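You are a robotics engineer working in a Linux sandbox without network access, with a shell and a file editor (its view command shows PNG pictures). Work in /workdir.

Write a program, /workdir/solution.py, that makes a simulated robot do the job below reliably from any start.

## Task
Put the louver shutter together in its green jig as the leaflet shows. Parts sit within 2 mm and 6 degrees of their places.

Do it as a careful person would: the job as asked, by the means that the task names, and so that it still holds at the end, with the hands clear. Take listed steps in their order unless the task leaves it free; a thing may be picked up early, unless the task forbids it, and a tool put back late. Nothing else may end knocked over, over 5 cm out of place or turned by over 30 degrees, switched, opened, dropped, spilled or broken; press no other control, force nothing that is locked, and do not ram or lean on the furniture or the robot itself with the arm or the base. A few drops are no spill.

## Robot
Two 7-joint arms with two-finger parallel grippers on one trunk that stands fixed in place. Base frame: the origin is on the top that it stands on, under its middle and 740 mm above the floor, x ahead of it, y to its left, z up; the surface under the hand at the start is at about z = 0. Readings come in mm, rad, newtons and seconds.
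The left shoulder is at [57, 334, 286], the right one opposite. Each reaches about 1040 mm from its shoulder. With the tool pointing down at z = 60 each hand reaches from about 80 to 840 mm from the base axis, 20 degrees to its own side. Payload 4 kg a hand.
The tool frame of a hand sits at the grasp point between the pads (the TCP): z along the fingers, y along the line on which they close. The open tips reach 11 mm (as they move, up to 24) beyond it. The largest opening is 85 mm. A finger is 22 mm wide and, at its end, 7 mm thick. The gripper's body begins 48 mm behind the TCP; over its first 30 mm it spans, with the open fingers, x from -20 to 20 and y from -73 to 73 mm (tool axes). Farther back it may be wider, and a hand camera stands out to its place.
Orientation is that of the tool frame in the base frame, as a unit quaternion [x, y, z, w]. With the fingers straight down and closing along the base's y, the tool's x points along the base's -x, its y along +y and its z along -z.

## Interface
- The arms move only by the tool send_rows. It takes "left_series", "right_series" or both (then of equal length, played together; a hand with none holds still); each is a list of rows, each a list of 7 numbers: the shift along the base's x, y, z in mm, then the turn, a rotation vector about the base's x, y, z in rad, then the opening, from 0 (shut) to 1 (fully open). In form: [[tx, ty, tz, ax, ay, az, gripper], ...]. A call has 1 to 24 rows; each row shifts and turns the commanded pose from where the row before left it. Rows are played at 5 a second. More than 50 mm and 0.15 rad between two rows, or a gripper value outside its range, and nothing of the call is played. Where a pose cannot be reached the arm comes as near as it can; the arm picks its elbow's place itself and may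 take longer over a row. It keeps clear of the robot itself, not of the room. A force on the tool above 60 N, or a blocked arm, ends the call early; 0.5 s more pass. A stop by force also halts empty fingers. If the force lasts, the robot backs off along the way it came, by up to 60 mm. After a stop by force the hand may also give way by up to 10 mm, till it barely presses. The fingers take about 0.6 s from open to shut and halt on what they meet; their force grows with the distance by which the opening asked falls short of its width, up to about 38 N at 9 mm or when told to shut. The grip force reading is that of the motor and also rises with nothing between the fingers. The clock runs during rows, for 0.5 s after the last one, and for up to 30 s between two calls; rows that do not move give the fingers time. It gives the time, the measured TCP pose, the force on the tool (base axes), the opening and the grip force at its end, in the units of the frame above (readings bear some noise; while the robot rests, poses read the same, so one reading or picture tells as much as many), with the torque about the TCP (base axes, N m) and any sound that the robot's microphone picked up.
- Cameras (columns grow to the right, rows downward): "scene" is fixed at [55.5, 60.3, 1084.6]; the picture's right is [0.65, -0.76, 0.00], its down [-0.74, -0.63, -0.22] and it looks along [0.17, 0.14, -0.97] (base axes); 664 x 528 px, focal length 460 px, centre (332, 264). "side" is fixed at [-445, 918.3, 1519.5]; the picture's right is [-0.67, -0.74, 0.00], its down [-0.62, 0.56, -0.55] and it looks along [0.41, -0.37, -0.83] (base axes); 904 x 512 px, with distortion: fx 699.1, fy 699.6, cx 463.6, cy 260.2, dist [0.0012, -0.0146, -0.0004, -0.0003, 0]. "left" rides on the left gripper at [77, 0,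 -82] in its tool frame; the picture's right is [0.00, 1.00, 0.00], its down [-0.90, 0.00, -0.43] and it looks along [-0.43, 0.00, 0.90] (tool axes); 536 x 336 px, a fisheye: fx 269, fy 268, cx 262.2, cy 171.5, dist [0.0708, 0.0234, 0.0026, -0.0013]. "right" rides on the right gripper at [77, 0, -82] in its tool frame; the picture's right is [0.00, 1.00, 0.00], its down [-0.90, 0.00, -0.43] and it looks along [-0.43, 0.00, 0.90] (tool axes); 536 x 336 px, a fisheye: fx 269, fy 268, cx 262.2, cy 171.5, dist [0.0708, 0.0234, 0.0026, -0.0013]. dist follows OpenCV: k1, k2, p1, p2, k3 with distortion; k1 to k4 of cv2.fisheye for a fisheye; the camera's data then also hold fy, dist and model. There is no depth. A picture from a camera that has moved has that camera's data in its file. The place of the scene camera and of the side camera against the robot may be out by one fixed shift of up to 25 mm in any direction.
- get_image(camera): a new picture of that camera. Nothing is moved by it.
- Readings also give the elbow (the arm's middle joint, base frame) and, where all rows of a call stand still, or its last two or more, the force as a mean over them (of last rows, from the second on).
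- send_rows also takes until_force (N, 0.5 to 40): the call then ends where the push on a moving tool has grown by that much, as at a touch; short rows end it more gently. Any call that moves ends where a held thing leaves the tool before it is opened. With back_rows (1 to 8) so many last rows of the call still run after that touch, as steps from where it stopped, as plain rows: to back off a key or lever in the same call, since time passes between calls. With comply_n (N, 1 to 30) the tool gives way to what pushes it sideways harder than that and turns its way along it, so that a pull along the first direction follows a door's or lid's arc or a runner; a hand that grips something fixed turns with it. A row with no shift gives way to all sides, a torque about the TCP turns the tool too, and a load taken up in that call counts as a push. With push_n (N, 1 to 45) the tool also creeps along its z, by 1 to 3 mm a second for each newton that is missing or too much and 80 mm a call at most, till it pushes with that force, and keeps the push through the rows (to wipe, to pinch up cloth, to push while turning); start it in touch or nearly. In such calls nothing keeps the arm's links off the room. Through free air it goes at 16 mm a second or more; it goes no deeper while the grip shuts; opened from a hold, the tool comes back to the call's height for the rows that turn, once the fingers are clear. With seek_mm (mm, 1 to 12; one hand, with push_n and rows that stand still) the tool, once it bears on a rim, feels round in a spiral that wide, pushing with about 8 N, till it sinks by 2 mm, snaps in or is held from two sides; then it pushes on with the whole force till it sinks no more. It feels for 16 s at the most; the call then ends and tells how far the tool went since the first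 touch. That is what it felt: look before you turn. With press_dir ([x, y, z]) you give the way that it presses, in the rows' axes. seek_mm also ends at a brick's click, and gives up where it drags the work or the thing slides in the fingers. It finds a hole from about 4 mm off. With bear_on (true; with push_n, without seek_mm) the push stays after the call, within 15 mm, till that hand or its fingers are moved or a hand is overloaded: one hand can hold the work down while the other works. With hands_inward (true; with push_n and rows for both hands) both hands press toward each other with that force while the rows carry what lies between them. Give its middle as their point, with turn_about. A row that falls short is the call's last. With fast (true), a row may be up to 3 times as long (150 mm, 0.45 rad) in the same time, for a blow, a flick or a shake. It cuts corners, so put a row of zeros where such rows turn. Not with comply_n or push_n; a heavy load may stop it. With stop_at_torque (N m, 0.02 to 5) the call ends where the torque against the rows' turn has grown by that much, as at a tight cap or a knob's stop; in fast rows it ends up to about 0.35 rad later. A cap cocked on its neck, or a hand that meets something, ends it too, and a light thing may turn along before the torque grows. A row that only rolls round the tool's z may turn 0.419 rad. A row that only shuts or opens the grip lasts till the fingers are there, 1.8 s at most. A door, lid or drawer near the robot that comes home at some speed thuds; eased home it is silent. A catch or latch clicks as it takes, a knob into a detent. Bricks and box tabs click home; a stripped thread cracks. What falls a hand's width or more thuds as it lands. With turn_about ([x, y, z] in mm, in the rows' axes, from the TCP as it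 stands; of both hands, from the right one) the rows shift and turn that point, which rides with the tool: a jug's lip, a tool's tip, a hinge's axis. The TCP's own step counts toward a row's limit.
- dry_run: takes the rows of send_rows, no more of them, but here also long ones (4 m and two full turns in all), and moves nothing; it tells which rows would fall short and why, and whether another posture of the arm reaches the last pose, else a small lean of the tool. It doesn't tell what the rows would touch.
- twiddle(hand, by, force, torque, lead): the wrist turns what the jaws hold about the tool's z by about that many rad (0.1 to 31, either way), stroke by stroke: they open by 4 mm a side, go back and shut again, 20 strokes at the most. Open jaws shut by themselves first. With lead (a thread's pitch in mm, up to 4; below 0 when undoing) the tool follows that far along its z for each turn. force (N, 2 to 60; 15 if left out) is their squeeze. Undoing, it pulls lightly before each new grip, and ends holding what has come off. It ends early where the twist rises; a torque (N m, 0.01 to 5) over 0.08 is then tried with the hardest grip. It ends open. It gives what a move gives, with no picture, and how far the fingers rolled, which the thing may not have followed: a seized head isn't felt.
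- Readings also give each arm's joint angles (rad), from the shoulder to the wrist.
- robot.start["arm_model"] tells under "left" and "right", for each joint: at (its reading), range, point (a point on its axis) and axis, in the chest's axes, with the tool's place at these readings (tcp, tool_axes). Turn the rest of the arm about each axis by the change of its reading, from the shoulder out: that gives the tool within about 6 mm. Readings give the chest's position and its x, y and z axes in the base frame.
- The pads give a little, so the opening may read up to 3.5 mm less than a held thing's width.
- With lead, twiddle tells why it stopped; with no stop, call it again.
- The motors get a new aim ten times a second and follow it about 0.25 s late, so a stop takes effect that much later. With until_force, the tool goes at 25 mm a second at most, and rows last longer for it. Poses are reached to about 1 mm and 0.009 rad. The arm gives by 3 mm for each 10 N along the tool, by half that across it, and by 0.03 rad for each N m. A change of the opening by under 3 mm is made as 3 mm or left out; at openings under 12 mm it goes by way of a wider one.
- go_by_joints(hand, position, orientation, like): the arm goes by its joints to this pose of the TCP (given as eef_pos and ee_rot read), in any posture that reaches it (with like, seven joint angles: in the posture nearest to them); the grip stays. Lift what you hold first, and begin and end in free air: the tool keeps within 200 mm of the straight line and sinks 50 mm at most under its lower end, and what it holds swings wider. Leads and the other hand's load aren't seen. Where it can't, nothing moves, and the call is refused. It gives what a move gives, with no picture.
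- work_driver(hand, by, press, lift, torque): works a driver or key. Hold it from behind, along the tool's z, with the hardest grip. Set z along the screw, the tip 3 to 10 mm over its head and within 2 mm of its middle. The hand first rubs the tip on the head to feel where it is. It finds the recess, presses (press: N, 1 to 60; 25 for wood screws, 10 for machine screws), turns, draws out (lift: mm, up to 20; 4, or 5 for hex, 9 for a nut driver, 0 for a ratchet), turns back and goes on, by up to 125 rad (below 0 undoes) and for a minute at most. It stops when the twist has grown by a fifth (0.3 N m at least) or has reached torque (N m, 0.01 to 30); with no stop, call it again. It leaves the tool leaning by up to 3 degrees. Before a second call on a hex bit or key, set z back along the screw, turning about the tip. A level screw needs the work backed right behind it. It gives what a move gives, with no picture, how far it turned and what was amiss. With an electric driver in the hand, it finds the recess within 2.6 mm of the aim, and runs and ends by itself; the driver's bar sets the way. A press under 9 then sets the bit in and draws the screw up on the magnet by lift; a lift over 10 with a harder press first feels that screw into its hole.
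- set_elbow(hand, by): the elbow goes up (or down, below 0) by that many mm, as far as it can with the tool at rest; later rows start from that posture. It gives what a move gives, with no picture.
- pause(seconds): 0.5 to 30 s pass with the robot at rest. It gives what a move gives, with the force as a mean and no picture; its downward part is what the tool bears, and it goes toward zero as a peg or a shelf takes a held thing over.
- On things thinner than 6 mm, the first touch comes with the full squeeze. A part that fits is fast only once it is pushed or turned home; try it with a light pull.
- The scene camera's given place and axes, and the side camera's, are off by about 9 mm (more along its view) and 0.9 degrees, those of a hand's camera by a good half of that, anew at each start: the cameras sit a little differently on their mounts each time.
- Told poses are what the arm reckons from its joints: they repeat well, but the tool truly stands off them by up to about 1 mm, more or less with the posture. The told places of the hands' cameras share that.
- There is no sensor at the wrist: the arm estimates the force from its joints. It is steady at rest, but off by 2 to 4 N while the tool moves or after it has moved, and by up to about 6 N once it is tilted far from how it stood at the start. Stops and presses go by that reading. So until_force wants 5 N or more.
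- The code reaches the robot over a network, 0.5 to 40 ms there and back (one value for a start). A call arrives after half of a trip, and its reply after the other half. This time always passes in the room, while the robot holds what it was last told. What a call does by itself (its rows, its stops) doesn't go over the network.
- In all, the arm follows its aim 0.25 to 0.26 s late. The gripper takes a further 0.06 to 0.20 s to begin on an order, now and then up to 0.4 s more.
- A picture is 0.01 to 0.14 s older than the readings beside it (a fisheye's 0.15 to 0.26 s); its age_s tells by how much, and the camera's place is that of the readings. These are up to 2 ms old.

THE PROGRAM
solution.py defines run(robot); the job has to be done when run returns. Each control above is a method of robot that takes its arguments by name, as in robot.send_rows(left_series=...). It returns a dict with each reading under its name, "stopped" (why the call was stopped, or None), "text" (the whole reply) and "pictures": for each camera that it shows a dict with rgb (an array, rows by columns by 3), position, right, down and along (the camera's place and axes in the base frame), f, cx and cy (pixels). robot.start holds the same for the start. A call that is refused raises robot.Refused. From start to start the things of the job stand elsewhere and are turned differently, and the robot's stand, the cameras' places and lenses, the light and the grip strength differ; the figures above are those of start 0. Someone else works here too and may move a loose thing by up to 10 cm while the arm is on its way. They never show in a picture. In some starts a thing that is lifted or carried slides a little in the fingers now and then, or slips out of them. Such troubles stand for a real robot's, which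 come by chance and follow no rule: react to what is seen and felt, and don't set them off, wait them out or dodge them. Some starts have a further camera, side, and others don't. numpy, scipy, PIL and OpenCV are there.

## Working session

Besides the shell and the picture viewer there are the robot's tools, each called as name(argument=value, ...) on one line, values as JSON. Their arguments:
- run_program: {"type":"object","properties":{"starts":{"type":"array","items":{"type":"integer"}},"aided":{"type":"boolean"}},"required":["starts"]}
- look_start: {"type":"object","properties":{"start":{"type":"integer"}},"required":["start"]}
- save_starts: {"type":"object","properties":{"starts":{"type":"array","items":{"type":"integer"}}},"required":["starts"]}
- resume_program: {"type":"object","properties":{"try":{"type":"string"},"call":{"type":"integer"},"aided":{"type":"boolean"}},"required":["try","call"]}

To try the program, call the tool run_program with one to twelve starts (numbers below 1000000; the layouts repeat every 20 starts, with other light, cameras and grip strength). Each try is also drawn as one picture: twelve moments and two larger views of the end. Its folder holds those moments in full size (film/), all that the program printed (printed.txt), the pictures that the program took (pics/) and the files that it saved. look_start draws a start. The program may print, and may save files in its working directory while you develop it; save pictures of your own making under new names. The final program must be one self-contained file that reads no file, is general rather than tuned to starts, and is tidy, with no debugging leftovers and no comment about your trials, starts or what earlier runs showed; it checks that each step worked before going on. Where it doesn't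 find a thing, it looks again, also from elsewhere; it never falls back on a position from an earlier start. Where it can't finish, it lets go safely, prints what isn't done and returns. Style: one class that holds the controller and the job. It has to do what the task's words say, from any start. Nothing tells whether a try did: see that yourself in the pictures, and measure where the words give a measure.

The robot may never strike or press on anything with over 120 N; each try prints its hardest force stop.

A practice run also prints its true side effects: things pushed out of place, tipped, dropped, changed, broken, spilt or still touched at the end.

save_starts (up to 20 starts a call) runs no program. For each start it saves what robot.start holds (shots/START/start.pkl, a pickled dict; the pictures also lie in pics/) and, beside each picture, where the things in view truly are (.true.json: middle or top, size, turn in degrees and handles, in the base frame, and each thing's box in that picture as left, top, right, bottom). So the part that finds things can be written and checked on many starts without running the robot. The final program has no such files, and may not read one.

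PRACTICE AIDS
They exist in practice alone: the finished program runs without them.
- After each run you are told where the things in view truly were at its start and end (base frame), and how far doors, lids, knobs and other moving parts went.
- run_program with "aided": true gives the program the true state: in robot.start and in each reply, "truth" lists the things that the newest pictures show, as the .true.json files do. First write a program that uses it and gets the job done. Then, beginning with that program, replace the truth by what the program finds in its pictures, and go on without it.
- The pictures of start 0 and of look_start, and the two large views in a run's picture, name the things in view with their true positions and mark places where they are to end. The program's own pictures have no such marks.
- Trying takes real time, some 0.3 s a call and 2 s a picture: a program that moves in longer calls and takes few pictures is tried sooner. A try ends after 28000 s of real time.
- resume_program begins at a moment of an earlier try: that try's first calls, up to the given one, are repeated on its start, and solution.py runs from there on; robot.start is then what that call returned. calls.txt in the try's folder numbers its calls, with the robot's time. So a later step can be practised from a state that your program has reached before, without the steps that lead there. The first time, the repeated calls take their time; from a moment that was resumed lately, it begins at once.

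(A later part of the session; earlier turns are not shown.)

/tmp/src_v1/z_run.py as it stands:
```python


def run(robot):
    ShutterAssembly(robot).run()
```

```bash
cd /workdir && wc -l src/*.py && cat build.py && cat src/a_geometry.py
```

```text
  359 src/a_geometry.py
  180 src/b_vision.py
  151 src/c_detect.py
  138 src/d_parts.py
   68 src/dev.py
  599 src/e_class.py
    4 src/z_run.py
 1499 total
import sys,glob
parts=sorted(glob.glob('/workdir/src/[a-y]_*.py'))
args=sys.argv[1:]
if args[:1]==['final']:
    text=''.join(open(p).read() for p in parts+['/workdir/src/z_run.py'])
    text=''.join(l for l in text.splitlines(True) if not l.rstrip().endswith('#dbg'))
else:
    text=''.join(open(p).read() for p in parts+['/workdir/src/dev.py']+[a for a in args if a.endswith('.py')])
    for a in args:
        if a.endswith('.pkl'): text+='\nRESUME = %r\n'%glob.glob('/workdir/runs/'+a)[0]
open('/workdir/solution.py','w').write(text)
"""Assemble the louver shutter in its jig.

The hand cameras are calibrated on the jig, every part is located by fitting its
edges to the pictures, and each is measured again in the hand before it is seated.
Lengths are in mm and angles in degrees unless a name says otherwise; a pose is a
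4 x 4 matrix.
"""
import functools
import itertools
from collections import Counter
from types import SimpleNamespace as Record

import cv2
import numpy as np
from scipy.linalg import block_diag
from scipy.ndimage import gaussian_filter1d, maximum_filter
from scipy.spatial import ConvexHull, Delaunay
from scipy.spatial.transform import Rotation

X, Y, Z = np.eye(3)


# ---------------------------------------------------------------- poses and solids

def shift(x=0.0, y=0.0, z=0.0):
    pose = np.eye(4)
    pose[:3, 3] = x, y, z
    return pose


def spin(axis, degrees):
    pose = np.eye(4)
    pose[:3, :3] = Rotation.from_rotvec(np.radians(degrees) * axis).as_matrix()
    return pose


def inverse(pose):
    out = np.eye(4)
    out[:3, :3] = pose[:3, :3].T
    out[:3, 3] = -pose[:3, 3] @ pose[:3, :3]
    return out


def transform(pose, points):
    return points @ pose[:3, :3].T + pose[:3, 3]


def moved(pose, step, turn=None):
    """The pose shifted, and turned about its own origin, along the base axes."""
    out = pose.copy()
    out[:3, 3] += step
    if turn is not None:
        out[:3, :3] = Rotation.from_rotvec(turn).as_matrix() @ pose[:3, :3]
    return out


def offset(start, end):
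    """Shift (mm) and rotation vector (rad) along the base axes from one pose to another."""
    turn = Rotation.from_matrix(end[:3, :3] @ start[:3, :3].T).as_rotvec()
    return np.r_[end[:3, 3] - start[:3, 3], turn]


def gap(start, end):
    """Distance and angle between two poses."""
    step = offset(start, end)
    return np.linalg.norm(step[:3]), np.degrees(np.linalg.norm(step[3:]))


def wrap(degrees):
    return (degrees + 180.0) % 360.0 - 180.0


def unit(vectors):
    return vectors / (np.linalg.norm(vectors, axis=-1, keepdims=True) + 1e-12)


def blend(start, end, yaw=0.0, stride=35.0, steps=1):
    """Poses from start (left out) to end, turning by about `yaw` round the vertical."""
    rest = offset(moved(start, 0, np.radians(yaw) * Z), end)
    tilt = spin(Z, -yaw)[:3, :3] @ rest[3:]
    angle = abs(np.radians(yaw)) + np.linalg.norm(tilt)
    count = int(np.ceil(max(np.linalg.norm(rest[:3]) / stride, angle / 0.13, steps)))
    return [moved(moved(start, part * rest[:3], part * tilt), 0, np.radians(part * yaw) * Z)
            for part in np.arange(1, count + 1) / count]


def heading(start, end):
    """The shorter turn round the vertical from one pose to another."""
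    turn = Rotation.from_matrix(end[:3, :3] @ start[:3, :3].T).as_quat()
    return wrap(2 * np.degrees(np.arctan2(turn[2], turn[3])))


def upright(tool, share=1.0):
    """The tool turned by that share of the way toward pointing straight down."""
    return moved(tool, 0, share * Rotation.align_vectors([-Z], [tool[:3, 2]])[0].as_rotvec())


def box(x0, x1, y0, y1, z0, z1):
    return np.sort([[x0, y0, z0], [x1, y1, z1]], axis=0).astype(float)


def block(length, width, z0, z1):
    return box(-length / 2, length / 2, -width / 2, width / 2, z0, z1)


def solids(bodies):
    """Axes, centres and half sizes of all boxes of (pose, boxes) pairs."""
    axes, centres, halves = [np.zeros((0, 3, 3))], [np.zeros((0, 3))], [np.zeros((0, 3))]
    for pose, boxes in bodies:
        axes.append(np.tile(pose[:3, :3], (len(boxes), 1, 1)))
        centres.append(transform(pose, boxes.mean(1)))
        halves.append((boxes[:, 1] - boxes[:, 0]) / 2)
    return np.concatenate(axes), np.concatenate(centres), np.concatenate(halves)


def distances(points, scene):
    """Signed distance of each point from each box, as boxes by points."""
    axes, centres, halves = scene
    over = np.abs((points[None] - centres[:, None]) @ axes) - halves[:, None]
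    return np.linalg.norm(np.maximum(over, 0), axis=2) + np.minimum(over.max(2), 0)


def clearance(points, scene, enough=30.0):
    """Least distance of the points from the boxes, counted up to `enough`."""
    axes, centres, halves = scene
    extent = (np.abs(axes) @ halves[..., None])[..., 0] + enough
    near = ((centres - extent < points.max(0)) & (centres + extent > points.min(0))).all(1)
    return distances(points, (axes[near], centres[near], halves[near])).min(initial=enough)


def hidden(eye, points, scene, grow=-0.4):
    """Which points a box (grown by so much) hides from the eye."""
    axes, centres, halves = scene
    origin = (eye - centres)[:, None] @ axes
    rays = (points - eye)[None] @ axes + 1e-9
    size = halves[:, None] + grow
    first, second = (-size - origin) / rays, (size - origin) / rays
    enter, leave = np.minimum(first, second).max(2), np.maximum(first, second).min(2)
    return ((enter < leave) & (enter < 1) & (enter > 0)).any(0)


def skin(boxes, spacing):
    """Points spread over the surfaces of the boxes."""
    points = []
    for low, high in boxes:
        ticks = [np.linspace(a, b, int(np.ceil((b - a) / spacing)) + 1) for a, b in zip(low, high)]
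        grid = np.stack(np.meshgrid(*ticks), -1).reshape(-1, 3)
        points.append(grid[(np.isclose(grid, low) | np.isclose(grid, high)).any(1)])
    return np.concatenate(points)


# ---------------------------------------------------------------- shapes
# An edge sample is a row: point, tangent, the normals of both faces, their widths.

def line(start, end, normals=(Z, Z), widths=(99, 99), spacing=3.0):
    start, end = np.array(start, float), np.array(end, float)
    count = max(2, round(np.linalg.norm(end - start) / spacing))
    points = start + np.outer((np.arange(count) + 0.5) / count, end - start)
    return np.c_[points, np.tile(np.r_[unit(end - start), *normals, widths], (count, 1))]


def ring(x, y, z, radius, normal=Z, count=14):
    angles = np.linspace(0, 2 * np.pi, count, endpoint=False)
    spokes = np.c_[np.cos(angles), np.sin(angles), 0 * angles]
    return np.c_[[x, y, z] + radius * spokes, np.cross(Z, spokes),
                 np.tile(np.r_[normal, normal, 99, 99], (len(angles), 1))]


def box_edges(boxes, count=None):
    """Samples of the edges that the union of the boxes shows; `count` on each, if given."""
    samples = []
    for low, high in boxes:
        middle, half = (low + high) / 2, (high - low) / 2
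        for (i, j, k), a, b in itertools.product([(0, 1, 2), (1, 2, 0), (2, 0, 1)], (-1, 1), (-1, 1)):
            along, one, other = np.eye(3)[i], a * np.eye(3)[j], b * np.eye(3)[k]
            centre, reach = middle + one * half + other * half, along * (half[i] - 0.8)
            spacing = 2 * (half[i] - 0.8) / count if count else 3.0 if half[i] < 25 else 6.0
            samples.append(line(centre - reach, centre + reach, (one, other), (2 * half[k], 2 * half[j]), spacing))
    samples = np.concatenate(samples)
    scene = solids([(np.eye(4), np.array(boxes))])
    filled = sum(distances(samples[:, :3] + 0.2 * (a * samples[:, 6:9] + b * samples[:, 9:12]),
                           scene).min(0) < 0 for a in (-1, 1) for b in (-1, 1))
    return samples[filled % 2 == 1]


def shape(boxes, edges=None, marks=()):
    edges = box_edges(boxes) if edges is None else edges
    return Record(boxes=np.array(boxes), edges=np.concatenate([edges, *marks]))


JIG_HEIGHT, JIG_PAD = 12.0, 4.0
FRAME_HEIGHT = 28.0
PEG_X, PEG_Y = 78.0, 130.0
PEG_LENGTH, PEG_RADIUS = 38.0, 4.85
SLOT_PITCH, SLOT_SLANT = 29.0, 40.0
SLAT = block(136.8, 5.85, -13, 13)
RACK_PITCH = 28.0
LEAFLET_SLANT = 30.0


def holes(x, low, high, radius):
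    return [ring(end, 0, z, radius, normal) for end in (-x, x) for z, normal in ((low, -Z), (high, Z))]


def stile_shape(side):
    """A stile whose slots open toward side * y; the one with side = 1 bears the hinges."""
    boxes = [block(300, 34, -14, 0), block(219, 34, 0, 14)]
    edges = box_edges(boxes)
    in_mouth = np.abs((edges[:, 0] - 10 + SLOT_PITCH / 2) % SLOT_PITCH - SLOT_PITCH / 2) < 5.2
    edges = edges[~(in_mouth & (edges[:, 1] * side > 16.9) & (edges[:, 2] > 13.9))]
    marks = holes(PEG_Y, -14, 0, 4.9)
    slope, face, back = np.tan(np.radians(SLOT_SLANT)), 17 * side, 9 * side
    for mouth in 10 + SLOT_PITCH * np.arange(-3, 4):
        marks.append(line((mouth - 3.5, back, 14), (mouth + 3.5, back, 14), spacing=2.5))
        for x in (mouth - 4.25, mouth + 4.25):
            marks.append(line((x, back + side, 14), (x, face - side, 14), spacing=2.0))
            marks.append(line((x - 2 * slope, face, 12), (x - 18 * slope, face, -4),
                              (side * Y, side * Y), spacing=5.0))
    if side > 0:
        hinges = [box(65 * end, 105 * end, -22.5, -17, 6.5, 12.5) for end in (-1, 1)]
        barrels = box_edges(hinges)
        marks.append(barrels[barrels[:, 1] < -18])
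        boxes = boxes + hinges
    return shape(boxes, edges, marks)


def jig_shape():
    """The origin is on the plate's top; the hinge side lies toward -x."""
    boxes = [block(238, 344.3, -JIG_HEIGHT, 0), block(122.2, 201, 0, JIG_PAD - 1.6)]
    for a, b in itertools.product((-1, 1), repeat=2):
        boxes += [box(96 * a, 111 * a, 116 * b, 150.3 * b, 0, 9.6),
                  box(65.4 * a, 94.8 * a, 151.3 * b, 164.6 * b, 0, 9.6)]
    return shape(boxes, marks=[ring(0, 161.4 * end, 0, 4) for end in (-1, 1)])


def leaflet_shape():
    """The board runs up z from its lower edge; the stand and the space behind count as solid."""
    corners = [(0, -210, 300), (0, -210, 0), (0, 210, 0), (0, 210, 300)]
    edges = [line(a, b, (-X, -X), spacing=10) for a, b in zip(corners, corners[1:])]
    return shape([box(0, 170, -210, 210, 0, 300)], np.concatenate(edges))


SHAPES = {
    "jig": jig_shape(),
    "jig plate": shape(jig_shape().boxes[:2]),
    "leaflet": leaflet_shape(),
    "wall": shape([box(190, 400, -1200, 1200, 0, 1200)]),
    "rack": shape([block(50, 215, 0, 18)]),
    "full rack": shape([block(50, 215, 0, 18)] + [SLAT + (0, RACK_PITCH * k, 22) for k in range(-3, 4)]),
    "peg block": shape([block(34, 160, 0, 20)], marks=[ring(0, y, 20, 5) for y in (-54, -18, 18, 54)]),
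    "hinge stile": stile_shape(1),
    "plain stile": stile_shape(-1),
    "rail": shape([block(190, 40, 0, 14), block(121, 40, -14, 0)], marks=holes(PEG_X, 0, 14, 5.3)),
    "cover": shape([block(300, 34, -4.5, 4.5)], marks=holes(PEG_Y, -4.5, 4.5, 5.3)),
    "slat": shape([SLAT], box_edges([SLAT], 12)),
    "peg": shape([block(9, 9, -PEG_LENGTH / 2, PEG_LENGTH / 2)]),
}


def peg_outline(eye):
    """Edge samples of a chamfered peg's silhouette as seen from the eye (peg frame)."""
    half = PEG_LENGTH / 2
    rims = np.concatenate([ring(0, 0, end * z, radius, count=28)[:, :3] for end in (-1, 1)
                           for z, radius in ((half, PEG_RADIUS - 1.3), (half - 1.3, PEG_RADIUS))])
    sight = unit(eye)
    rims = transform(spin(Z, np.degrees(np.arctan2(sight[1], sight[0])) + 90), rims)
    across = unit(np.cross(sight, Z + 1e-3 * X))
    rays = rims - eye
    flat = rays @ np.c_[across, np.cross(sight, across)] / (rays @ sight)[:, None]
    hull = rims[ConvexHull(flat).vertices]
    sides = np.roll(hull, -1, 0) - hull
    counts = np.maximum(np.linalg.norm(sides, axis=1).round().astype(int), 1)
    shares = np.concatenate([(np.arange(count) + 0.5) / count for count in counts])
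    hull, sides = np.repeat(hull, counts, 0), np.repeat(sides, counts, 0)
    return np.c_[hull + shares[:, None] * sides, unit(sides), np.tile(np.r_[sight, sight, 99, 99], (len(hull), 1))]


def thing(kind, pose):
    return Record(key=object(), kind=kind, pose=pose, evidence=0.0, stray=False, grip=None, width=None)


def bodies(things):
    return [(item.pose, SHAPES[item.kind].boxes) for item in things]


# ---------------------------------------------------------------- the robot's own shape

HANDS = ("left", "right")
SIDE = {"left": 1, "right": -1}
FULL_OPENING = 85.0
DOWN = spin(Y, 180)
CAMERA = shift(77, 0, -82)
CAMERA_SLANT = 25.5
BOXES_BEHIND_CAMERA = 5
ROLL_LIMIT = 160.0
AIM_STEP = np.repeat([0.9, np.radians(0.5)], 3)
TABLE = np.array([box(-400, 1200, -1200, 1200, -100, 0)])
UPPER_ARM, FOREARM, WRIST_TO_TCP = 420.8, 314.3, 310.0
TRUNK = np.array([box(-55, 55, -55, 55, 0, 70), box(-110, 80, -40, 40, 70, 120),
                  box(-70, 30, -28, 28, 120, 1000),
                  box(5, 112, 278, 382, 0, 345), box(5, 112, -382, -278, 0, 345)])


def other(hand):
    return HANDS[hand == "left"]


def shoulder(hand):
    return np.array([60.0, 330.0 * SIDE[hand], 286.0])


def fingertip(opening):
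    """How far the fingertips reach beyond the TCP."""
    return np.sqrt(57 ** 2 - (opening / 2 - 5.5) ** 2) - 32.6


def gripper_boxes(opening):
    """Fingers (the first four boxes), links, body, camera and wrist in the tool frame."""
    half, tip, spread = opening / 2, fingertip(opening), opening / FULL_OPENING
    fingers, links = [], []
    for side in (-1, 1):
        fingers += [box(-11, 11, side * half, side * (half + 7), tip - 38, tip),
                    box(-10, 10, side * (half + 7), side * (half + 13), tip - 38, tip - 5.5)]
        inner = np.linspace((half + 8, tip - 43), (13, -85), 5)
        outer = np.linspace((half + 25, tip - 50), (57 + 9 * spread, -63 - 24 * spread), 6)
        links += [box(-width, width, side * (y - 7), side * (y + 7), z - 7, z + 7)
                  for width, chain in ((19.5, inner), (13, outer)) for y, z in chain]
        links.append(box(-13, 13, side * (half + 7), side * (half + 24), tip - 54, tip - 40))
    body = [block(40, 50, -70, -48), block(40, 84, -105, -70), block(76, 76, -145, -103),
            box(-57, -33, -17, 17, -120, -84), box(35, 98, -15, 15, -122, -84),
            box(30, 82, -50, 50, -172, -138), block(80, 80, -350, -145)]
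    return np.array(fingers + links + body)


def limb(start, end, radius):
    """A (pose, boxes) pair round a straight arm link."""
    pose = shift(*start)
    pose[:3, :3] = Rotation.align_vectors([unit(end - start)], [Z])[0].as_matrix()
    return pose, np.array([block(2 * radius, 2 * radius, -radius, np.linalg.norm(end - start) + radius)])


def posture(hand, tools):
    """The arm with its elbow up at each tool pose: strain (above 1 beyond its limits), wrist roll, elbow height."""
    tools = np.reshape(tools, (-1, 4, 4))
    reach = tools[:, :3, 3] - WRIST_TO_TCP * tools[:, :3, 2] - shoulder(hand)
    span, line_up, outward = np.linalg.norm(reach, axis=1), unit(reach), unit(reach * [1, 1, 0])
    along = np.clip((span ** 2 + UPPER_ARM ** 2 - FOREARM ** 2) / (2 * span), 0, UPPER_ARM)[:, None]
    elbow = along * line_up + np.sqrt(UPPER_ARM ** 2 - along ** 2) * unit(Z - line_up[:, 2:] * line_up)
    forearm = unit(reach - elbow)
    x, y, z = np.einsum("ni,nij->jn", forearm, tools[:, :3, :3])
    tilt, bend, roll = np.degrees([np.arctan2((elbow * outward).sum(1), elbow[:, 2]), np.arccos(z), np.arctan2(-y, x)])
    twist = (np.cross(tools[:, :3, 2], forearm) * np.cross(Z, outward)).sum(1)
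    strain = np.max([(330 - span) / 72, (span - 620) / 100, (24 - tilt) / 15,
                     (bend - 90) / 22, (38 - bend) / 20, 0.7 + 2 * twist], axis=0, initial=0)
    return Record(strain=strain, roll=roll, elbow=elbow[:, 2] + shoulder(hand)[2])


import warnings; warnings.simplefilter('ignore')  #dbg
def pv(p): return '(%.1f %.1f %.1f | %.1f %.1f %.1f)' % (*p[:3, 3], *Rotation.from_matrix(p[:3, :3]).as_euler('xyz', degrees=True))  #dbg
```

```bash
cd /workdir && cat src/b_vision.py
```

```text
# ---------------------------------------------------------------- measuring in pictures

def make_view(picture, mount, screens):
    """A hand camera's picture; `screens` are the robot's own bodies in front of it."""
    told = shift(*picture["position"])
    axes = np.c_[picture["right"], picture["down"], picture["along"]]
    told[:3, :3] = Rotation.from_matrix(axes).as_matrix()
    view = Record(rgb=picture["rgb"].astype(np.float32), told=told, mount=mount,
                  drift=Record(pose=np.eye(4)), screens=screens, dist=list(picture["dist"]),
                  focal=np.array([picture["f"], picture["fy"]]),
                  centre=np.array([picture["cx"], picture["cy"]]))
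    mask_screens(view)
    return view


def camera(view):
    return view.told @ view.mount.pose @ view.drift.pose


def fisheye(view, angles):
    return angles * np.polyval(view.dist[::-1] + [1], angles ** 2)


def project(view, points):
    local = transform(inverse(camera(view)), points)
    radius = np.hypot(local[..., 0], local[..., 1]) + 1e-9
    angles = np.minimum(np.arctan2(radius, local[..., 2]), 1.5)
    return local[..., :2] * (fisheye(view, angles) / radius)[..., None] * view.focal + view.centre


def mask_screens(view, step=4):
    """Note in the view which pixels show the room, and not one of its screens."""
    height, width = view.rgb.shape[:2]
    pixels = np.stack(np.meshgrid(np.arange(0, width, step), np.arange(0, height, step)), -1)
    flat = (pixels.reshape(-1, 2) + (step - 1) / 2 - view.centre) / view.focal
    table = np.linspace(0, 1.5, 60)
    angles = np.interp(np.linalg.norm(flat, axis=1), fisheye(view, table), table)
    rays = np.c_[unit(flat) * np.sin(angles)[:, None], np.cos(angles)] @ camera(view)[:3, :3].T
    eye = camera(view)[:3, 3]
    ends = eye + rays * (eye[2] / np.maximum(-rays[:, 2:], 0.2))
    view.blockers = solids(view.screens)
    covered = hidden(eye, ends, view.blockers, grow=2.0).reshape(pixels.shape[:2])
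    view.clear = cv2.resize((~covered).astype(np.float32), (width, height))
    view.clear[:3] = view.clear[-3:] = view.clear[:, :3] = view.clear[:, -3:] = 0


def sample(image, pixels):
    """Values of the image at a grid of pixels; zero outside."""
    return cv2.remap(image, pixels.astype(np.float32), None, cv2.INTER_LINEAR)


def visible_edges(view, item, scene):
    """Edge samples of the thing that the view shows apart from their neighbours."""
    eye = camera(view)[:3, 3]
    own_eye = transform(inverse(item.pose), eye)
    edges = peg_outline(own_eye) if item.kind == "peg" else SHAPES[item.kind].edges
    sight = own_eye - edges[:, :3]
    distance = np.linalg.norm(sight, axis=1, keepdims=True)
    facing = (edges[:, 6:12].reshape(-1, 2, 3) @ sight[..., None])[..., 0] / distance
    breadth = facing * edges[:, 12:14] * view.focal[0] / distance
    blurred_crease = (facing.min(1) > 0) & (breadth.min(1) < 3)
    points = transform(item.pose, edges[:, :3])
    pixels = project(view, points)
    usable = (facing.max(1) > 0.12) & ~blurred_crease
    usable &= ((pixels > 3) & (pixels < np.array(view.clear.shape[::-1]) - 4)).all(1)
    usable[usable] = ~hidden(eye, points[usable], scene)
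    doubtful = usable & (sample(view.clear, pixels[None])[0] < 0.99)
    usable[doubtful] = ~hidden(eye, points[doubtful], view.blockers, grow=1.0)
    return edges[usable]


def tinted_face(item, edges):
    """A peg is darker than all around it, a slat's top paler: that face's middle, edges and tint."""
    if item.kind == "peg":
        return item.pose[:3, 3], np.full(len(edges), True), np.full(3, -0.18)
    up = item.pose[2, :3]
    normal = np.sign(up) * (np.abs(up) == np.abs(up).max())
    bounding = (edges[:, 6:12].reshape(-1, 2, 3) @ normal).max(1) > 0.9
    return transform(item.pose, normal * SLAT[1]), bounding, np.array([1, 1, -0.8])


def match_edges(view, item, scene, reach):
    """For each visible edge sample, the picture's edge within `reach` pixels across it."""
    edges = visible_edges(view, item, scene)
    if len(edges) < 3:
        return None
    points = transform(item.pose, edges[:, :3])
    pixels = project(view, points)
    along = unit(project(view, points + 0.1 * edges[:, 3:6] @ item.pose[:3, :3].T) - pixels)
    across = along[:, ::-1] * [-1, 1]
    steps = np.arange(-reach - 3, reach + 3.01, 0.5)
    lines = pixels[:, None] + across[:, None] * steps[:, None]
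    lines = np.clip([lines + side * along[:, None] for side in (-1.5, -0.5, 0.5, 1.5)],
                    0, np.array(view.rgb.shape[1::-1]) - 1)
    profiles = np.mean([sample(view.rgb, grid) for grid in lines], axis=0)
    gain = np.clip(140 / (profiles.mean((1, 2), keepdims=True) + 25), 0.9, 2.2)
    slopes = 2 * gain * gaussian_filter1d(profiles, 1.8, axis=1, order=1)
    light = slopes.mean(2)
    strength = np.sqrt(light ** 2 + 4 * ((slopes - light[..., None]) ** 2).sum(2))
    if item.kind in ("peg", "slat"):
        middle, bounding, tint = tinted_face(item, edges)
        inward = ((project(view, middle) - pixels) * across).sum(1, keepdims=True)
        strength[bounding] = np.maximum(slopes @ tint * np.sign(inward), 0)[bounding]
    peaks = (strength == maximum_filter(strength, (1, 3))) & (np.abs(steps) <= reach)
    best = (peaks * strength ** 0.5 * np.exp(-(steps / reach) ** 2)).argmax(1).clip(1, len(steps) - 2)
    rows = np.arange(len(edges))
    before, peak, after = (strength[rows, best + k] for k in (-1, 0, 1))
    bend = np.minimum(before - 2 * peak + after, -1e-6)
    error = steps[best] + np.clip(0.25 * (before - after) / bend, -0.5, 0.5)
    weights = np.where(peaks[rows, best] & (peak > 4), np.minimum(peak / 10, 1), 0)
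    if item.kind == "peg":  # Blur makes so thin a thing look thinner or thicker all round.
        side = np.sign(inward[:, 0])
        error -= side * np.clip(weights @ (side * error) / (weights.sum() + 1), -0.6, 0.6)
    return Record(view=view, item=item, points=edges[:, :3], across=across, error=error,
                  pixels=pixels + error[:, None] * across, weights=weights)


def match_all(views, items, others, reach):
    matches = []
    for item in items:
        screens = {other.key: other for other in items + others if other is not item or item.kind != "peg"}
        scene = solids(bodies(screens.values()))
        matches += [match_edges(view, item, scene, reach) for view in views]
    return [match for match in matches if match]


def unknown(owner, shifts, turns, axes=np.eye(3)):
    """A pose to be fitted, with its spread (mm and degrees) along the given axes."""
    both = np.kron(np.eye(2), axes)
    spread = np.r_[np.ones(3) * shifts, np.radians(np.ones(3) * turns)]
    return Record(owner=owner, prior=owner.pose, precision=both @ np.diag(spread ** -2) @ both.T)


def sensitivity(match, unknowns):
    """Errors of the matched samples in pixels, and their change with each unknown."""
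    view, item = match.view, match.item
    points = transform(item.pose, match.points)
    probes = project(view, points + 0.01 * np.vstack([np.zeros(3), np.eye(3)])[:, None])
    errors = ((probes - match.pixels) * match.across).sum(2)
    slope = (errors[1:] - errors[0]).T / 0.01
    pose = camera(view)
    by_item = np.c_[slope, np.cross(points - item.pose[:3, 3], slope)]
    by_camera = -np.c_[slope @ pose[:3, :3], np.cross(points - pose[:3, 3], slope) @ pose[:3, :3]]
    columns = [by_item * (u.owner is item) + by_camera * (u.owner is view.mount or u.owner is view.drift)
               for u in unknowns]
    return errors[0], np.hstack(columns)


def fit(views, items, others, unknowns, reaches):
    """Adjust the unknown poses till the edges of the items lie on those of the pictures."""
    for reach in reaches:
        matches = match_all(views, items, others, reach)
        for _ in range(3):
            normal = block_diag(*[u.precision for u in unknowns])
            pull = np.concatenate([u.precision @ offset(u.owner.pose, u.prior) for u in unknowns])
            for match in matches:
                errors, change = sensitivity(match, unknowns)
                weighted = change.T * match.weights / (1 + (4 * errors / reach) ** 2)
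                normal += weighted @ change
                pull -= weighted @ errors
            for u, step in zip(unknowns, np.linalg.solve(normal, pull).reshape(-1, 6)):
                u.owner.pose = moved(u.owner.pose, step[:3], step[3:])


def evidence(views, item, others):
    """The share of the thing's visible edges that the pictures confirm."""
    votes = [m.weights * np.exp(-(m.error / 1.2) ** 2) for m in match_all(views, [item], others, 2)]
    return sum(vote.sum() for vote in votes) / (sum(len(vote) for vote in votes) + 5)


def best_fit(view, spread, others, guesses, reaches):
    """Fit the owner of the unknown from each guessed pose and keep the best confirmed result."""
    item, results = spread.owner, []
    for item.pose in guesses:
        fit([view], [item], others, [spread], reaches)
        change = offset(spread.prior, item.pose)
        results.append((evidence([view], item, others) - 0.05 * np.sqrt(change @ spread.precision @ change), item.pose))
    item.pose = max(results, key=lambda result: result[0])[1]
```

```bash
cd /workdir && cat src/c_detect.py src/d_parts.py
```

```text
# ---------------------------------------------------------------- finding things

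CELL = 2.0
SURE = 0.6


def log_colours(view):
    logs = np.log(cv2.GaussianBlur(view.rgb, (0, 0), 0.7) + 6)
    return np.dstack([logs[..., 0] - logs[..., 1], logs[..., 2] - logs[..., 1], logs.mean(2)])


def table_colour(views):
    """The grey table's colour in the pictures of one camera."""
    colours = np.concatenate([log_colours(view)[view.clear > 0.99][::7] for view in views])
    grey = (np.abs(colours[:, :2] - [0.04, -0.06]) < 0.15).all(1) & (colours[:, 2] > np.log(70))
    return np.median(colours[grey], axis=0)


def colour_mask(view, colour):
    """How surely each pixel has the named colour, from 0 to 1."""
    red, blue, light = np.moveaxis(log_colours(view) - view.mount.table, 2, 0)
    margins = {"green": (-red - 0.08, -red - blue - 0.15),
               "red": (red - 0.18, red + 0.7 * blue - 0.09),
               "tan": (-blue - 0.15, 0.05 - red - 0.7 * blue, red + 0.02),
               "dark": ((-light - 0.7) / 4, 0.25 - np.abs(red))}[colour]
    return np.clip(0.5 + np.min(margins, axis=0) / 0.08, 0, 1).astype(np.float32)


def overhead(views, colour, heights, area):
    """A map of the table: how surely the views agree on that colour at all the heights."""
    grid = np.stack(np.meshgrid(*[np.arange(*span, CELL) for span in area], indexing="ij"), -1)
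    masks = [np.dstack([colour_mask(view, colour) * view.clear, view.clear]) for view in views]
    layers = []
    for height in heights:
        points = np.dstack([grid, np.full(grid.shape[:2], height)])
        total = np.zeros(grid.shape)
        for view, mask in zip(views, masks):
            nearness = 300 ** 2 / ((points - camera(view)[:3, 3]) ** 2).sum(2, keepdims=True)
            total += sample(mask, project(view, points)) * nearness ** 2
        layers.append(total[..., 0] / (total[..., 1] + 0.002))
    return np.min(layers, axis=0).astype(np.float32) ** 2


def find_patches(chart, area, outline, border, least):
    """Planar poses at which the outline's boxes stand out in a map, the clearest first."""
    middles, halves = outline.mean(1)[:, :2], (outline[:, 1] - outline[:, 0])[:, :2] / 2
    extent = np.abs(outline[..., :2]).max((0, 1))
    reach = int((np.linalg.norm(extent) + border) / CELL) + 1
    grid = np.stack(np.mgrid[-reach:reach + 1, -reach:reach + 1], -1) * CELL
    best, best_yaw = np.zeros_like(chart), np.zeros_like(chart)
    for yaw in np.arange(0, 180, max(2.0, 250 / extent.max())):
        outside = (np.abs((grid @ spin(Z, yaw)[:2, :2])[:, :, None] - middles) - halves).max(3).min(2)
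        inner = np.clip(0.5 - outside / CELL, 0, 1)
        around = np.clip(0.5 - (outside - border) / CELL, 0, 1) - inner
        score = cv2.filter2D(chart, -1, inner / inner.sum() - around / around.sum(),
                             borderType=cv2.BORDER_CONSTANT)
        best_yaw[score > best] = yaw
        best = np.maximum(best, score)
    peaks = np.argwhere((best == maximum_filter(best, int(extent.min() + 3) | 1)) & (best > least))
    return [shift(area[0][0] + i * CELL, area[1][0] + j * CELL) @ spin(Z, best_yaw[i, j])
            for i, j in sorted(peaks, key=lambda peak: -best[tuple(peak)])]


def footprint(colour, heights, outline, border, least, guesses):
    return Record(colour=colour, heights=heights, outline=np.array(outline), border=border,
                  least=least, guesses=guesses)


RACK_PLACES = [shift(0, RACK_PITCH * k, 22) for k in range(-3, 4)]
FIXTURES = [
    footprint("tan", [31], [transform(place, SHAPES["slat"].boxes[0]) for place in RACK_PLACES], 11, 0.15,
              [("full rack", np.eye(4))]),
    footprint("tan", [15], [block(34, 160, 0, 0)], 10, 0.5, [("peg block", np.eye(4))]),
]
LOOSE_PARTS = [
    footprint("red", [8], [block(300, 34, 0, 0)], 10, 0.4,
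              [("cover", shift(z=4.5))] + [(kind, shift(z=14) @ spin(Z, yaw))
                                           for kind in ("hinge stile", "plain stile") for yaw in (0, 180)]),
    footprint("red", [20], [block(190, 40, 0, 0)], 10, 0.4, [("rail", shift(z=14))]),
    footprint("dark", [8, 19, 30], [block(9, 9, 0, 0)], 6, 0.15, [("peg", shift(z=PEG_LENGTH / 2))]),
    footprint("dark", [5], [block(38, 9, 0, 0)], 5, 0.2, [("peg", shift(z=PEG_RADIUS) @ spin(Y, 90))]),
    footprint("tan", [31], [block(137, 6, 0, 0)], 8, 0.15, [("slat", shift(z=22))]),
    footprint("tan", [22], [block(137, 6, 0, 0)], 8, 0.15, [("slat", shift(z=13))]),
    footprint("tan", [5], [block(137, 26, 0, 0)], 8, 0.4, [("slat", shift(z=2.9) @ spin(X, 90))]),
]


def resting(item, spread=8.0):
    """The unknown of a thing that can only slide and turn on its support."""
    return unknown(item, (spread, spread, 0.05), (0.01, 0.01, spread))


def recognise(views, area, footprints, kinds, known):
    """The things of these kinds in the area that the pictures confirm, apart from the known ones."""
    found = []
    for mark in footprints:
        if not any(kind in kinds for kind, _ in mark.guesses):
            continue
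        chart = overhead(views, mark.colour, mark.heights, area)
        for patch in find_patches(chart, area, mark.outline, mark.border, mark.least)[:12]:
            if clearance(patch[None, :3, 3] + mark.heights[0] * Z, solids(bodies(known + found))) < 2:
                continue
            guesses = [thing(kind, patch @ rest) for kind, rest in mark.guesses]
            for guess in guesses:
                near = nearest_views(views, guess)
                fit(near, [guess], known + found, [resting(guess)], (5, 3, 2))
                guess.evidence = evidence(near, guess, known + found)
            best = max(guesses, key=lambda guess: guess.evidence)
            if 0.5 < best.evidence < 0.72: print('   seen', best.kind, pv(best.pose), [float(round(g.evidence, 2)) for g in guesses])  #dbg
            if best.evidence > SURE:
                found.append(best)
    return found


def shown(view, item):
    """The share of the thing that lies in the clear part of the picture."""
    points = transform(item.pose, SHAPES[item.kind].edges[::4, :3])
    return sample(view.clear, project(view, points)[None]).mean()


def nearest_views(views, item, count=5):
    """The views that show most of the thing, from closest by."""
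    def worth(view):
        return shown(view, item) / np.linalg.norm(camera(view)[:3, 3] - item.pose[:3, 3])
    return sorted(views, key=worth, reverse=True)[:count]


def find_jig(views, area):
    """The jig, roughly placed, or None; its lettering tells the hinge side."""
    chart = overhead(views, "green", [JIG_HEIGHT], area)
    patches = find_patches(chart, area, SHAPES["jig"].boxes[:1], 30, 0.4)
    if not patches:
        return None

    def green_at_lettering(pose):
        strip = transform(pose, skin([box(-112, -96, -45, 45, 0, 0)], 4))
        return sample(chart, ((strip[None, :, :2] - np.array(area)[:, 0]) / CELL)[..., ::-1]).mean()
    return thing("jig", min((shift(z=JIG_HEIGHT) @ patches[0] @ spin(Z, yaw) for yaw in (0, 180)),
                            key=green_at_lettering))


def find_leaflet(views, jig):
    """The leaflet that stands somewhere behind the jig."""
    guesses = [thing("leaflet", shift(*jig.pose[:2, 3], 6) @ shift(x, y) @ spin(Z, yaw) @ spin(Y, LEAFLET_SLANT))
               for x, y, yaw in itertools.product(range(165, 270, 25), range(-100, 101, 25), (-3, 3))]
    for guess in guesses:
        fit(views, [guess], [jig], [unknown(guess, (20, 20, 0.1), (0.01, 0.01, 4))], (14, 7, 3))
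        guess.evidence = evidence(views, guess, [jig])
    return max(guesses, key=lambda guess: guess.evidence)


# ---------------------------------------------------------------- the parts and their places

def grips_on(face, width, top, leans, offsets, depths, landmark=0, cost=0.0):
    """Grips across the y of a frame in the part, from above its z; each choice is listed best first.

    The landmark is the x of a feature that the camera has to see while the part is held.
    """
    grips = []
    for flip, lean, (a, along), (d, depth) in itertools.product((0, 180), leans, enumerate(offsets), enumerate(depths)):
        tips = shift(along, 0, top - depth + 11 * abs(np.sin(np.radians(lean))))
        tool = tips @ spin(Z, flip) @ DOWN @ spin(Y, lean) @ shift(z=-fingertip(width))
        marks = transform(inverse(tool @ CAMERA), np.array([[-landmark, 0, top], [landmark, 0, top]]))
        angles = np.degrees(np.arctan2(-marks[:, 0], marks[:, 2]))
        if not landmark or ((angles > -3) & (angles < 30)).any():
            grips.append(Record(tool=face @ tool, width=width,
                                cost=cost + ((lean - leans[0]) / 20) ** 2 + 0.15 * a + 0.6 * d))
    return grips


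def peg_grips():
    """Grips at a peg's end, and for a lying one also across its middle or from end to end."""
    grips = grips_on(UPRIGHT, 9.7, 19, (0, -15, 15, -30, 30, -45, 45), (0, -4, 4), (17, 13))
    grips += grips_on(spin(Y, 90), 9.7, PEG_RADIUS, (0,), (0, -8, 8, -14, 14), (8,))
    for skew in (0, -10, 10, -20, 20, -30, 30):
        span = np.abs(spin(Z, skew)[0, :2]) @ (PEG_LENGTH, 7)
        grips += grips_on(spin(Y, 90) @ spin(Z, 90 + skew), span, PEG_RADIUS, (0,), (0, -3, 3, -7, 7), (8,), cost=4)
    return grips


def part(grips, alike, rests, entry, stages=(), shortfalls=(0,), hover=10):
    """How a kind of part is handled; it is seated down its own z.

    alike: turns that leave it unchanged; rests: poses in which it is put on the table; entry:
    height over its place where it begins to engage; stages: see `insert`; shortfalls: heights
    over its place at which it may be let go; hover: height over the entry for the last look.
    """
    return Record(grips=sorted(grips, key=lambda grip: grip.cost), alike=np.array(alike), rests=rests,
                  entry=entry, stages=stages, shortfalls=shortfalls, hover=hover)


UPRIGHT = np.eye(4)
TRAVEL_LEVELS = (48, 58, 70, 90, 125, 190, 280, 380)
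LEANS = (0, -12, 12, -24, 24, -36, 36)
BOTH_WAYS = [UPRIGHT, spin(Z, 180)]
ANY_WAY = BOTH_WAYS + [spin(X, 180), spin(Y, 180)]
STILE = part(grips_on(UPRIGHT, 34, 14, LEANS, (0, -15, 15, -30, 30, -45, 45), (22, 15, 9), 55),
             [UPRIGHT], [shift(z=14)], 10)
PARTS = {
    "hinge stile": STILE,
    "plain stile": STILE,
    "rail": part(grips_on(UPRIGHT, 40, 14, LEANS, (0, -12, 12, -25, 25, -40, 40), (20, 14, 9), 84),
                 BOTH_WAYS, [shift(z=14)], 14, [(-2, 1.5, 4.5, 13), (1.2, 1.5, 2.5, 8)]),
    "cover": part(grips_on(UPRIGHT, 34, 4.5, LEANS, (-45, 45, -55, 55, -70, 70, -85, 85), (7,), 136),
                  ANY_WAY, [shift(z=4.5)], 10),
    "slat": part(grips_on(UPRIGHT, 5.6, 13, (-9, -14, -20, -26), (0,), (13, 10, 8)),
                 ANY_WAY, [shift(z=13)], 31, [(-3, -0.3, 6, 28.5), (1.0, -0.3, 3, 22)], (9, 14, 17, 20, 22), 16),
    "peg": part(peg_grips(), [spin(X, flip) @ spin(Z, yaw) for flip in (0, 180) for yaw in range(0, 360, 15)],
                [shift(z=19), shift(z=PEG_RADIUS) @ spin(Y, 90)], FRAME_HEIGHT - 3, (), (12,), 12),
}


def leaflet_places():
    """The places in the jig's frame, in the leaflet's order.

    Each names the earlier places that it has to match, with the points (x, y) where it meets them.
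    """
    def place(name, kind, pose, *joints):
        return Record(name=name, kind=kind, pose=pose, joints=joints, item=None)

    lengthwise, middle = spin(Z, -90), FRAME_HEIGHT / 2
    stiles = {x: place(kind, kind, shift(x, 0, middle) @ lengthwise)
              for kind, x in (("hinge stile", -PEG_X), ("plain stile", PEG_X))}
    rails = {y: place(f"rail {n}", "rail", shift(0, y, middle) @ spin(Z, 180 * (y < 0)),
                      *[(stiles[x], (x, y)) for x in stiles])
             for n, y in enumerate((PEG_Y, -PEG_Y), 1)}
    pegs = [place(f"peg {n}", "peg", shift(x, y, 3 + PEG_LENGTH / 2), (stiles[x], (x, y)), (rails[y], (x, y)))
            for n, (x, y) in enumerate(itertools.product(stiles, rails), 1)]
    slats = [place(f"slat {n}", "slat", shift(0, y, 16) @ spin(X, SLOT_SLANT),
                   *[(stiles[x], (0.85 * x, y)) for x in stiles])
             for n, y in enumerate(SLOT_PITCH * np.arange(3, -4, -1), 1)]
    covers = [place(f"cover {n}", "cover", shift(x, 0, FRAME_HEIGHT + 4.5) @ lengthwise,
                    *[(stiles[x], (x, y)) for y in rails])
              for n, x in enumerate((PEG_X, -PEG_X), 1)]
    return [*stiles.values(), *rails.values(), *pegs, *slats, *covers]


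def matching_pose(place, jig):
    """Where the part has to go so as to meet the parts that are in already."""
    if not place.joints:
        return jig.pose @ place.pose
    points, errors = [], []
    for other, point in place.joints:
        actual = inverse(jig.pose) @ nearest_alike(other.item, jig.pose @ other.pose)
        points.append(np.r_[point, FRAME_HEIGHT / 2])
        errors.append(transform(actual @ inverse(other.pose), points[-1]) - points[-1])
    span = points[1] - points[0]
    turn = np.cross(span, errors[1] - errors[0])[2] / (span @ span + 1)
    return jig.pose @ moved(place.pose, np.mean(errors, axis=0) * [1, 1, 0], turn * Z)


def nearest_alike(item, pose):
    """Of the poses that look the same as the item's own, the nearest to the given one."""
    return min((item.pose @ turn for turn in PARTS[item.kind].alike), key=lambda own: gap(own, pose)[1])


@functools.lru_cache(maxsize=64)
def gripper_skin(opening):
    boxes = gripper_boxes(opening)
    return np.r_[skin(boxes[:4], 5.5), skin(boxes[4:], 16)]


def effort(hand, tools):
    """How awkward each of the tool poses is for the arm."""
    arm = posture(hand, tools)
    return np.where((arm.strain > 1) | (np.abs(arm.roll) > ROLL_LIMIT), np.inf,
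                    4 * arm.strain ** 3 + (arm.roll / 150) ** 6)


def crowding(room):
    """The price of passing a thing at this distance."""
    return np.inf if room < -2.5 else 1.5 * max(2.5 - room, 0) ** 2 + 0.02 * max(8 - room, 0)


def courses(start, goal, points):
    """Ways from start to goal, as poses to pass, that keep the points above the table's clutter.

    The low and direct ones come first.
    """
    random, ways = np.random.default_rng(0), []
    for level, spread in itertools.product(TRAVEL_LEVELS, np.linspace(0, 1, 50)):
        ends = [moved(pose, max(level - transform(pose, points)[:, 2].min(), 0) * Z) for pose in (start, goal)]
        middle = [400, (start[1, 3] + goal[1, 3]) / 2, ends[0][2, 3] + 60]
        detour = [upright(moved(end, spread * random.random() * (random.normal(middle, (70, 120, 30)) - end[:3, 3]),
                                spread * random.normal(0, 0.7) * Z), spread * random.random()) for end in ends]
        ways.append((level + 250 * spread, [start, ends[0], *detour, ends[1], goal]))
    return [way for _, way in sorted(ways, key=lambda pair: pair[0])]
```

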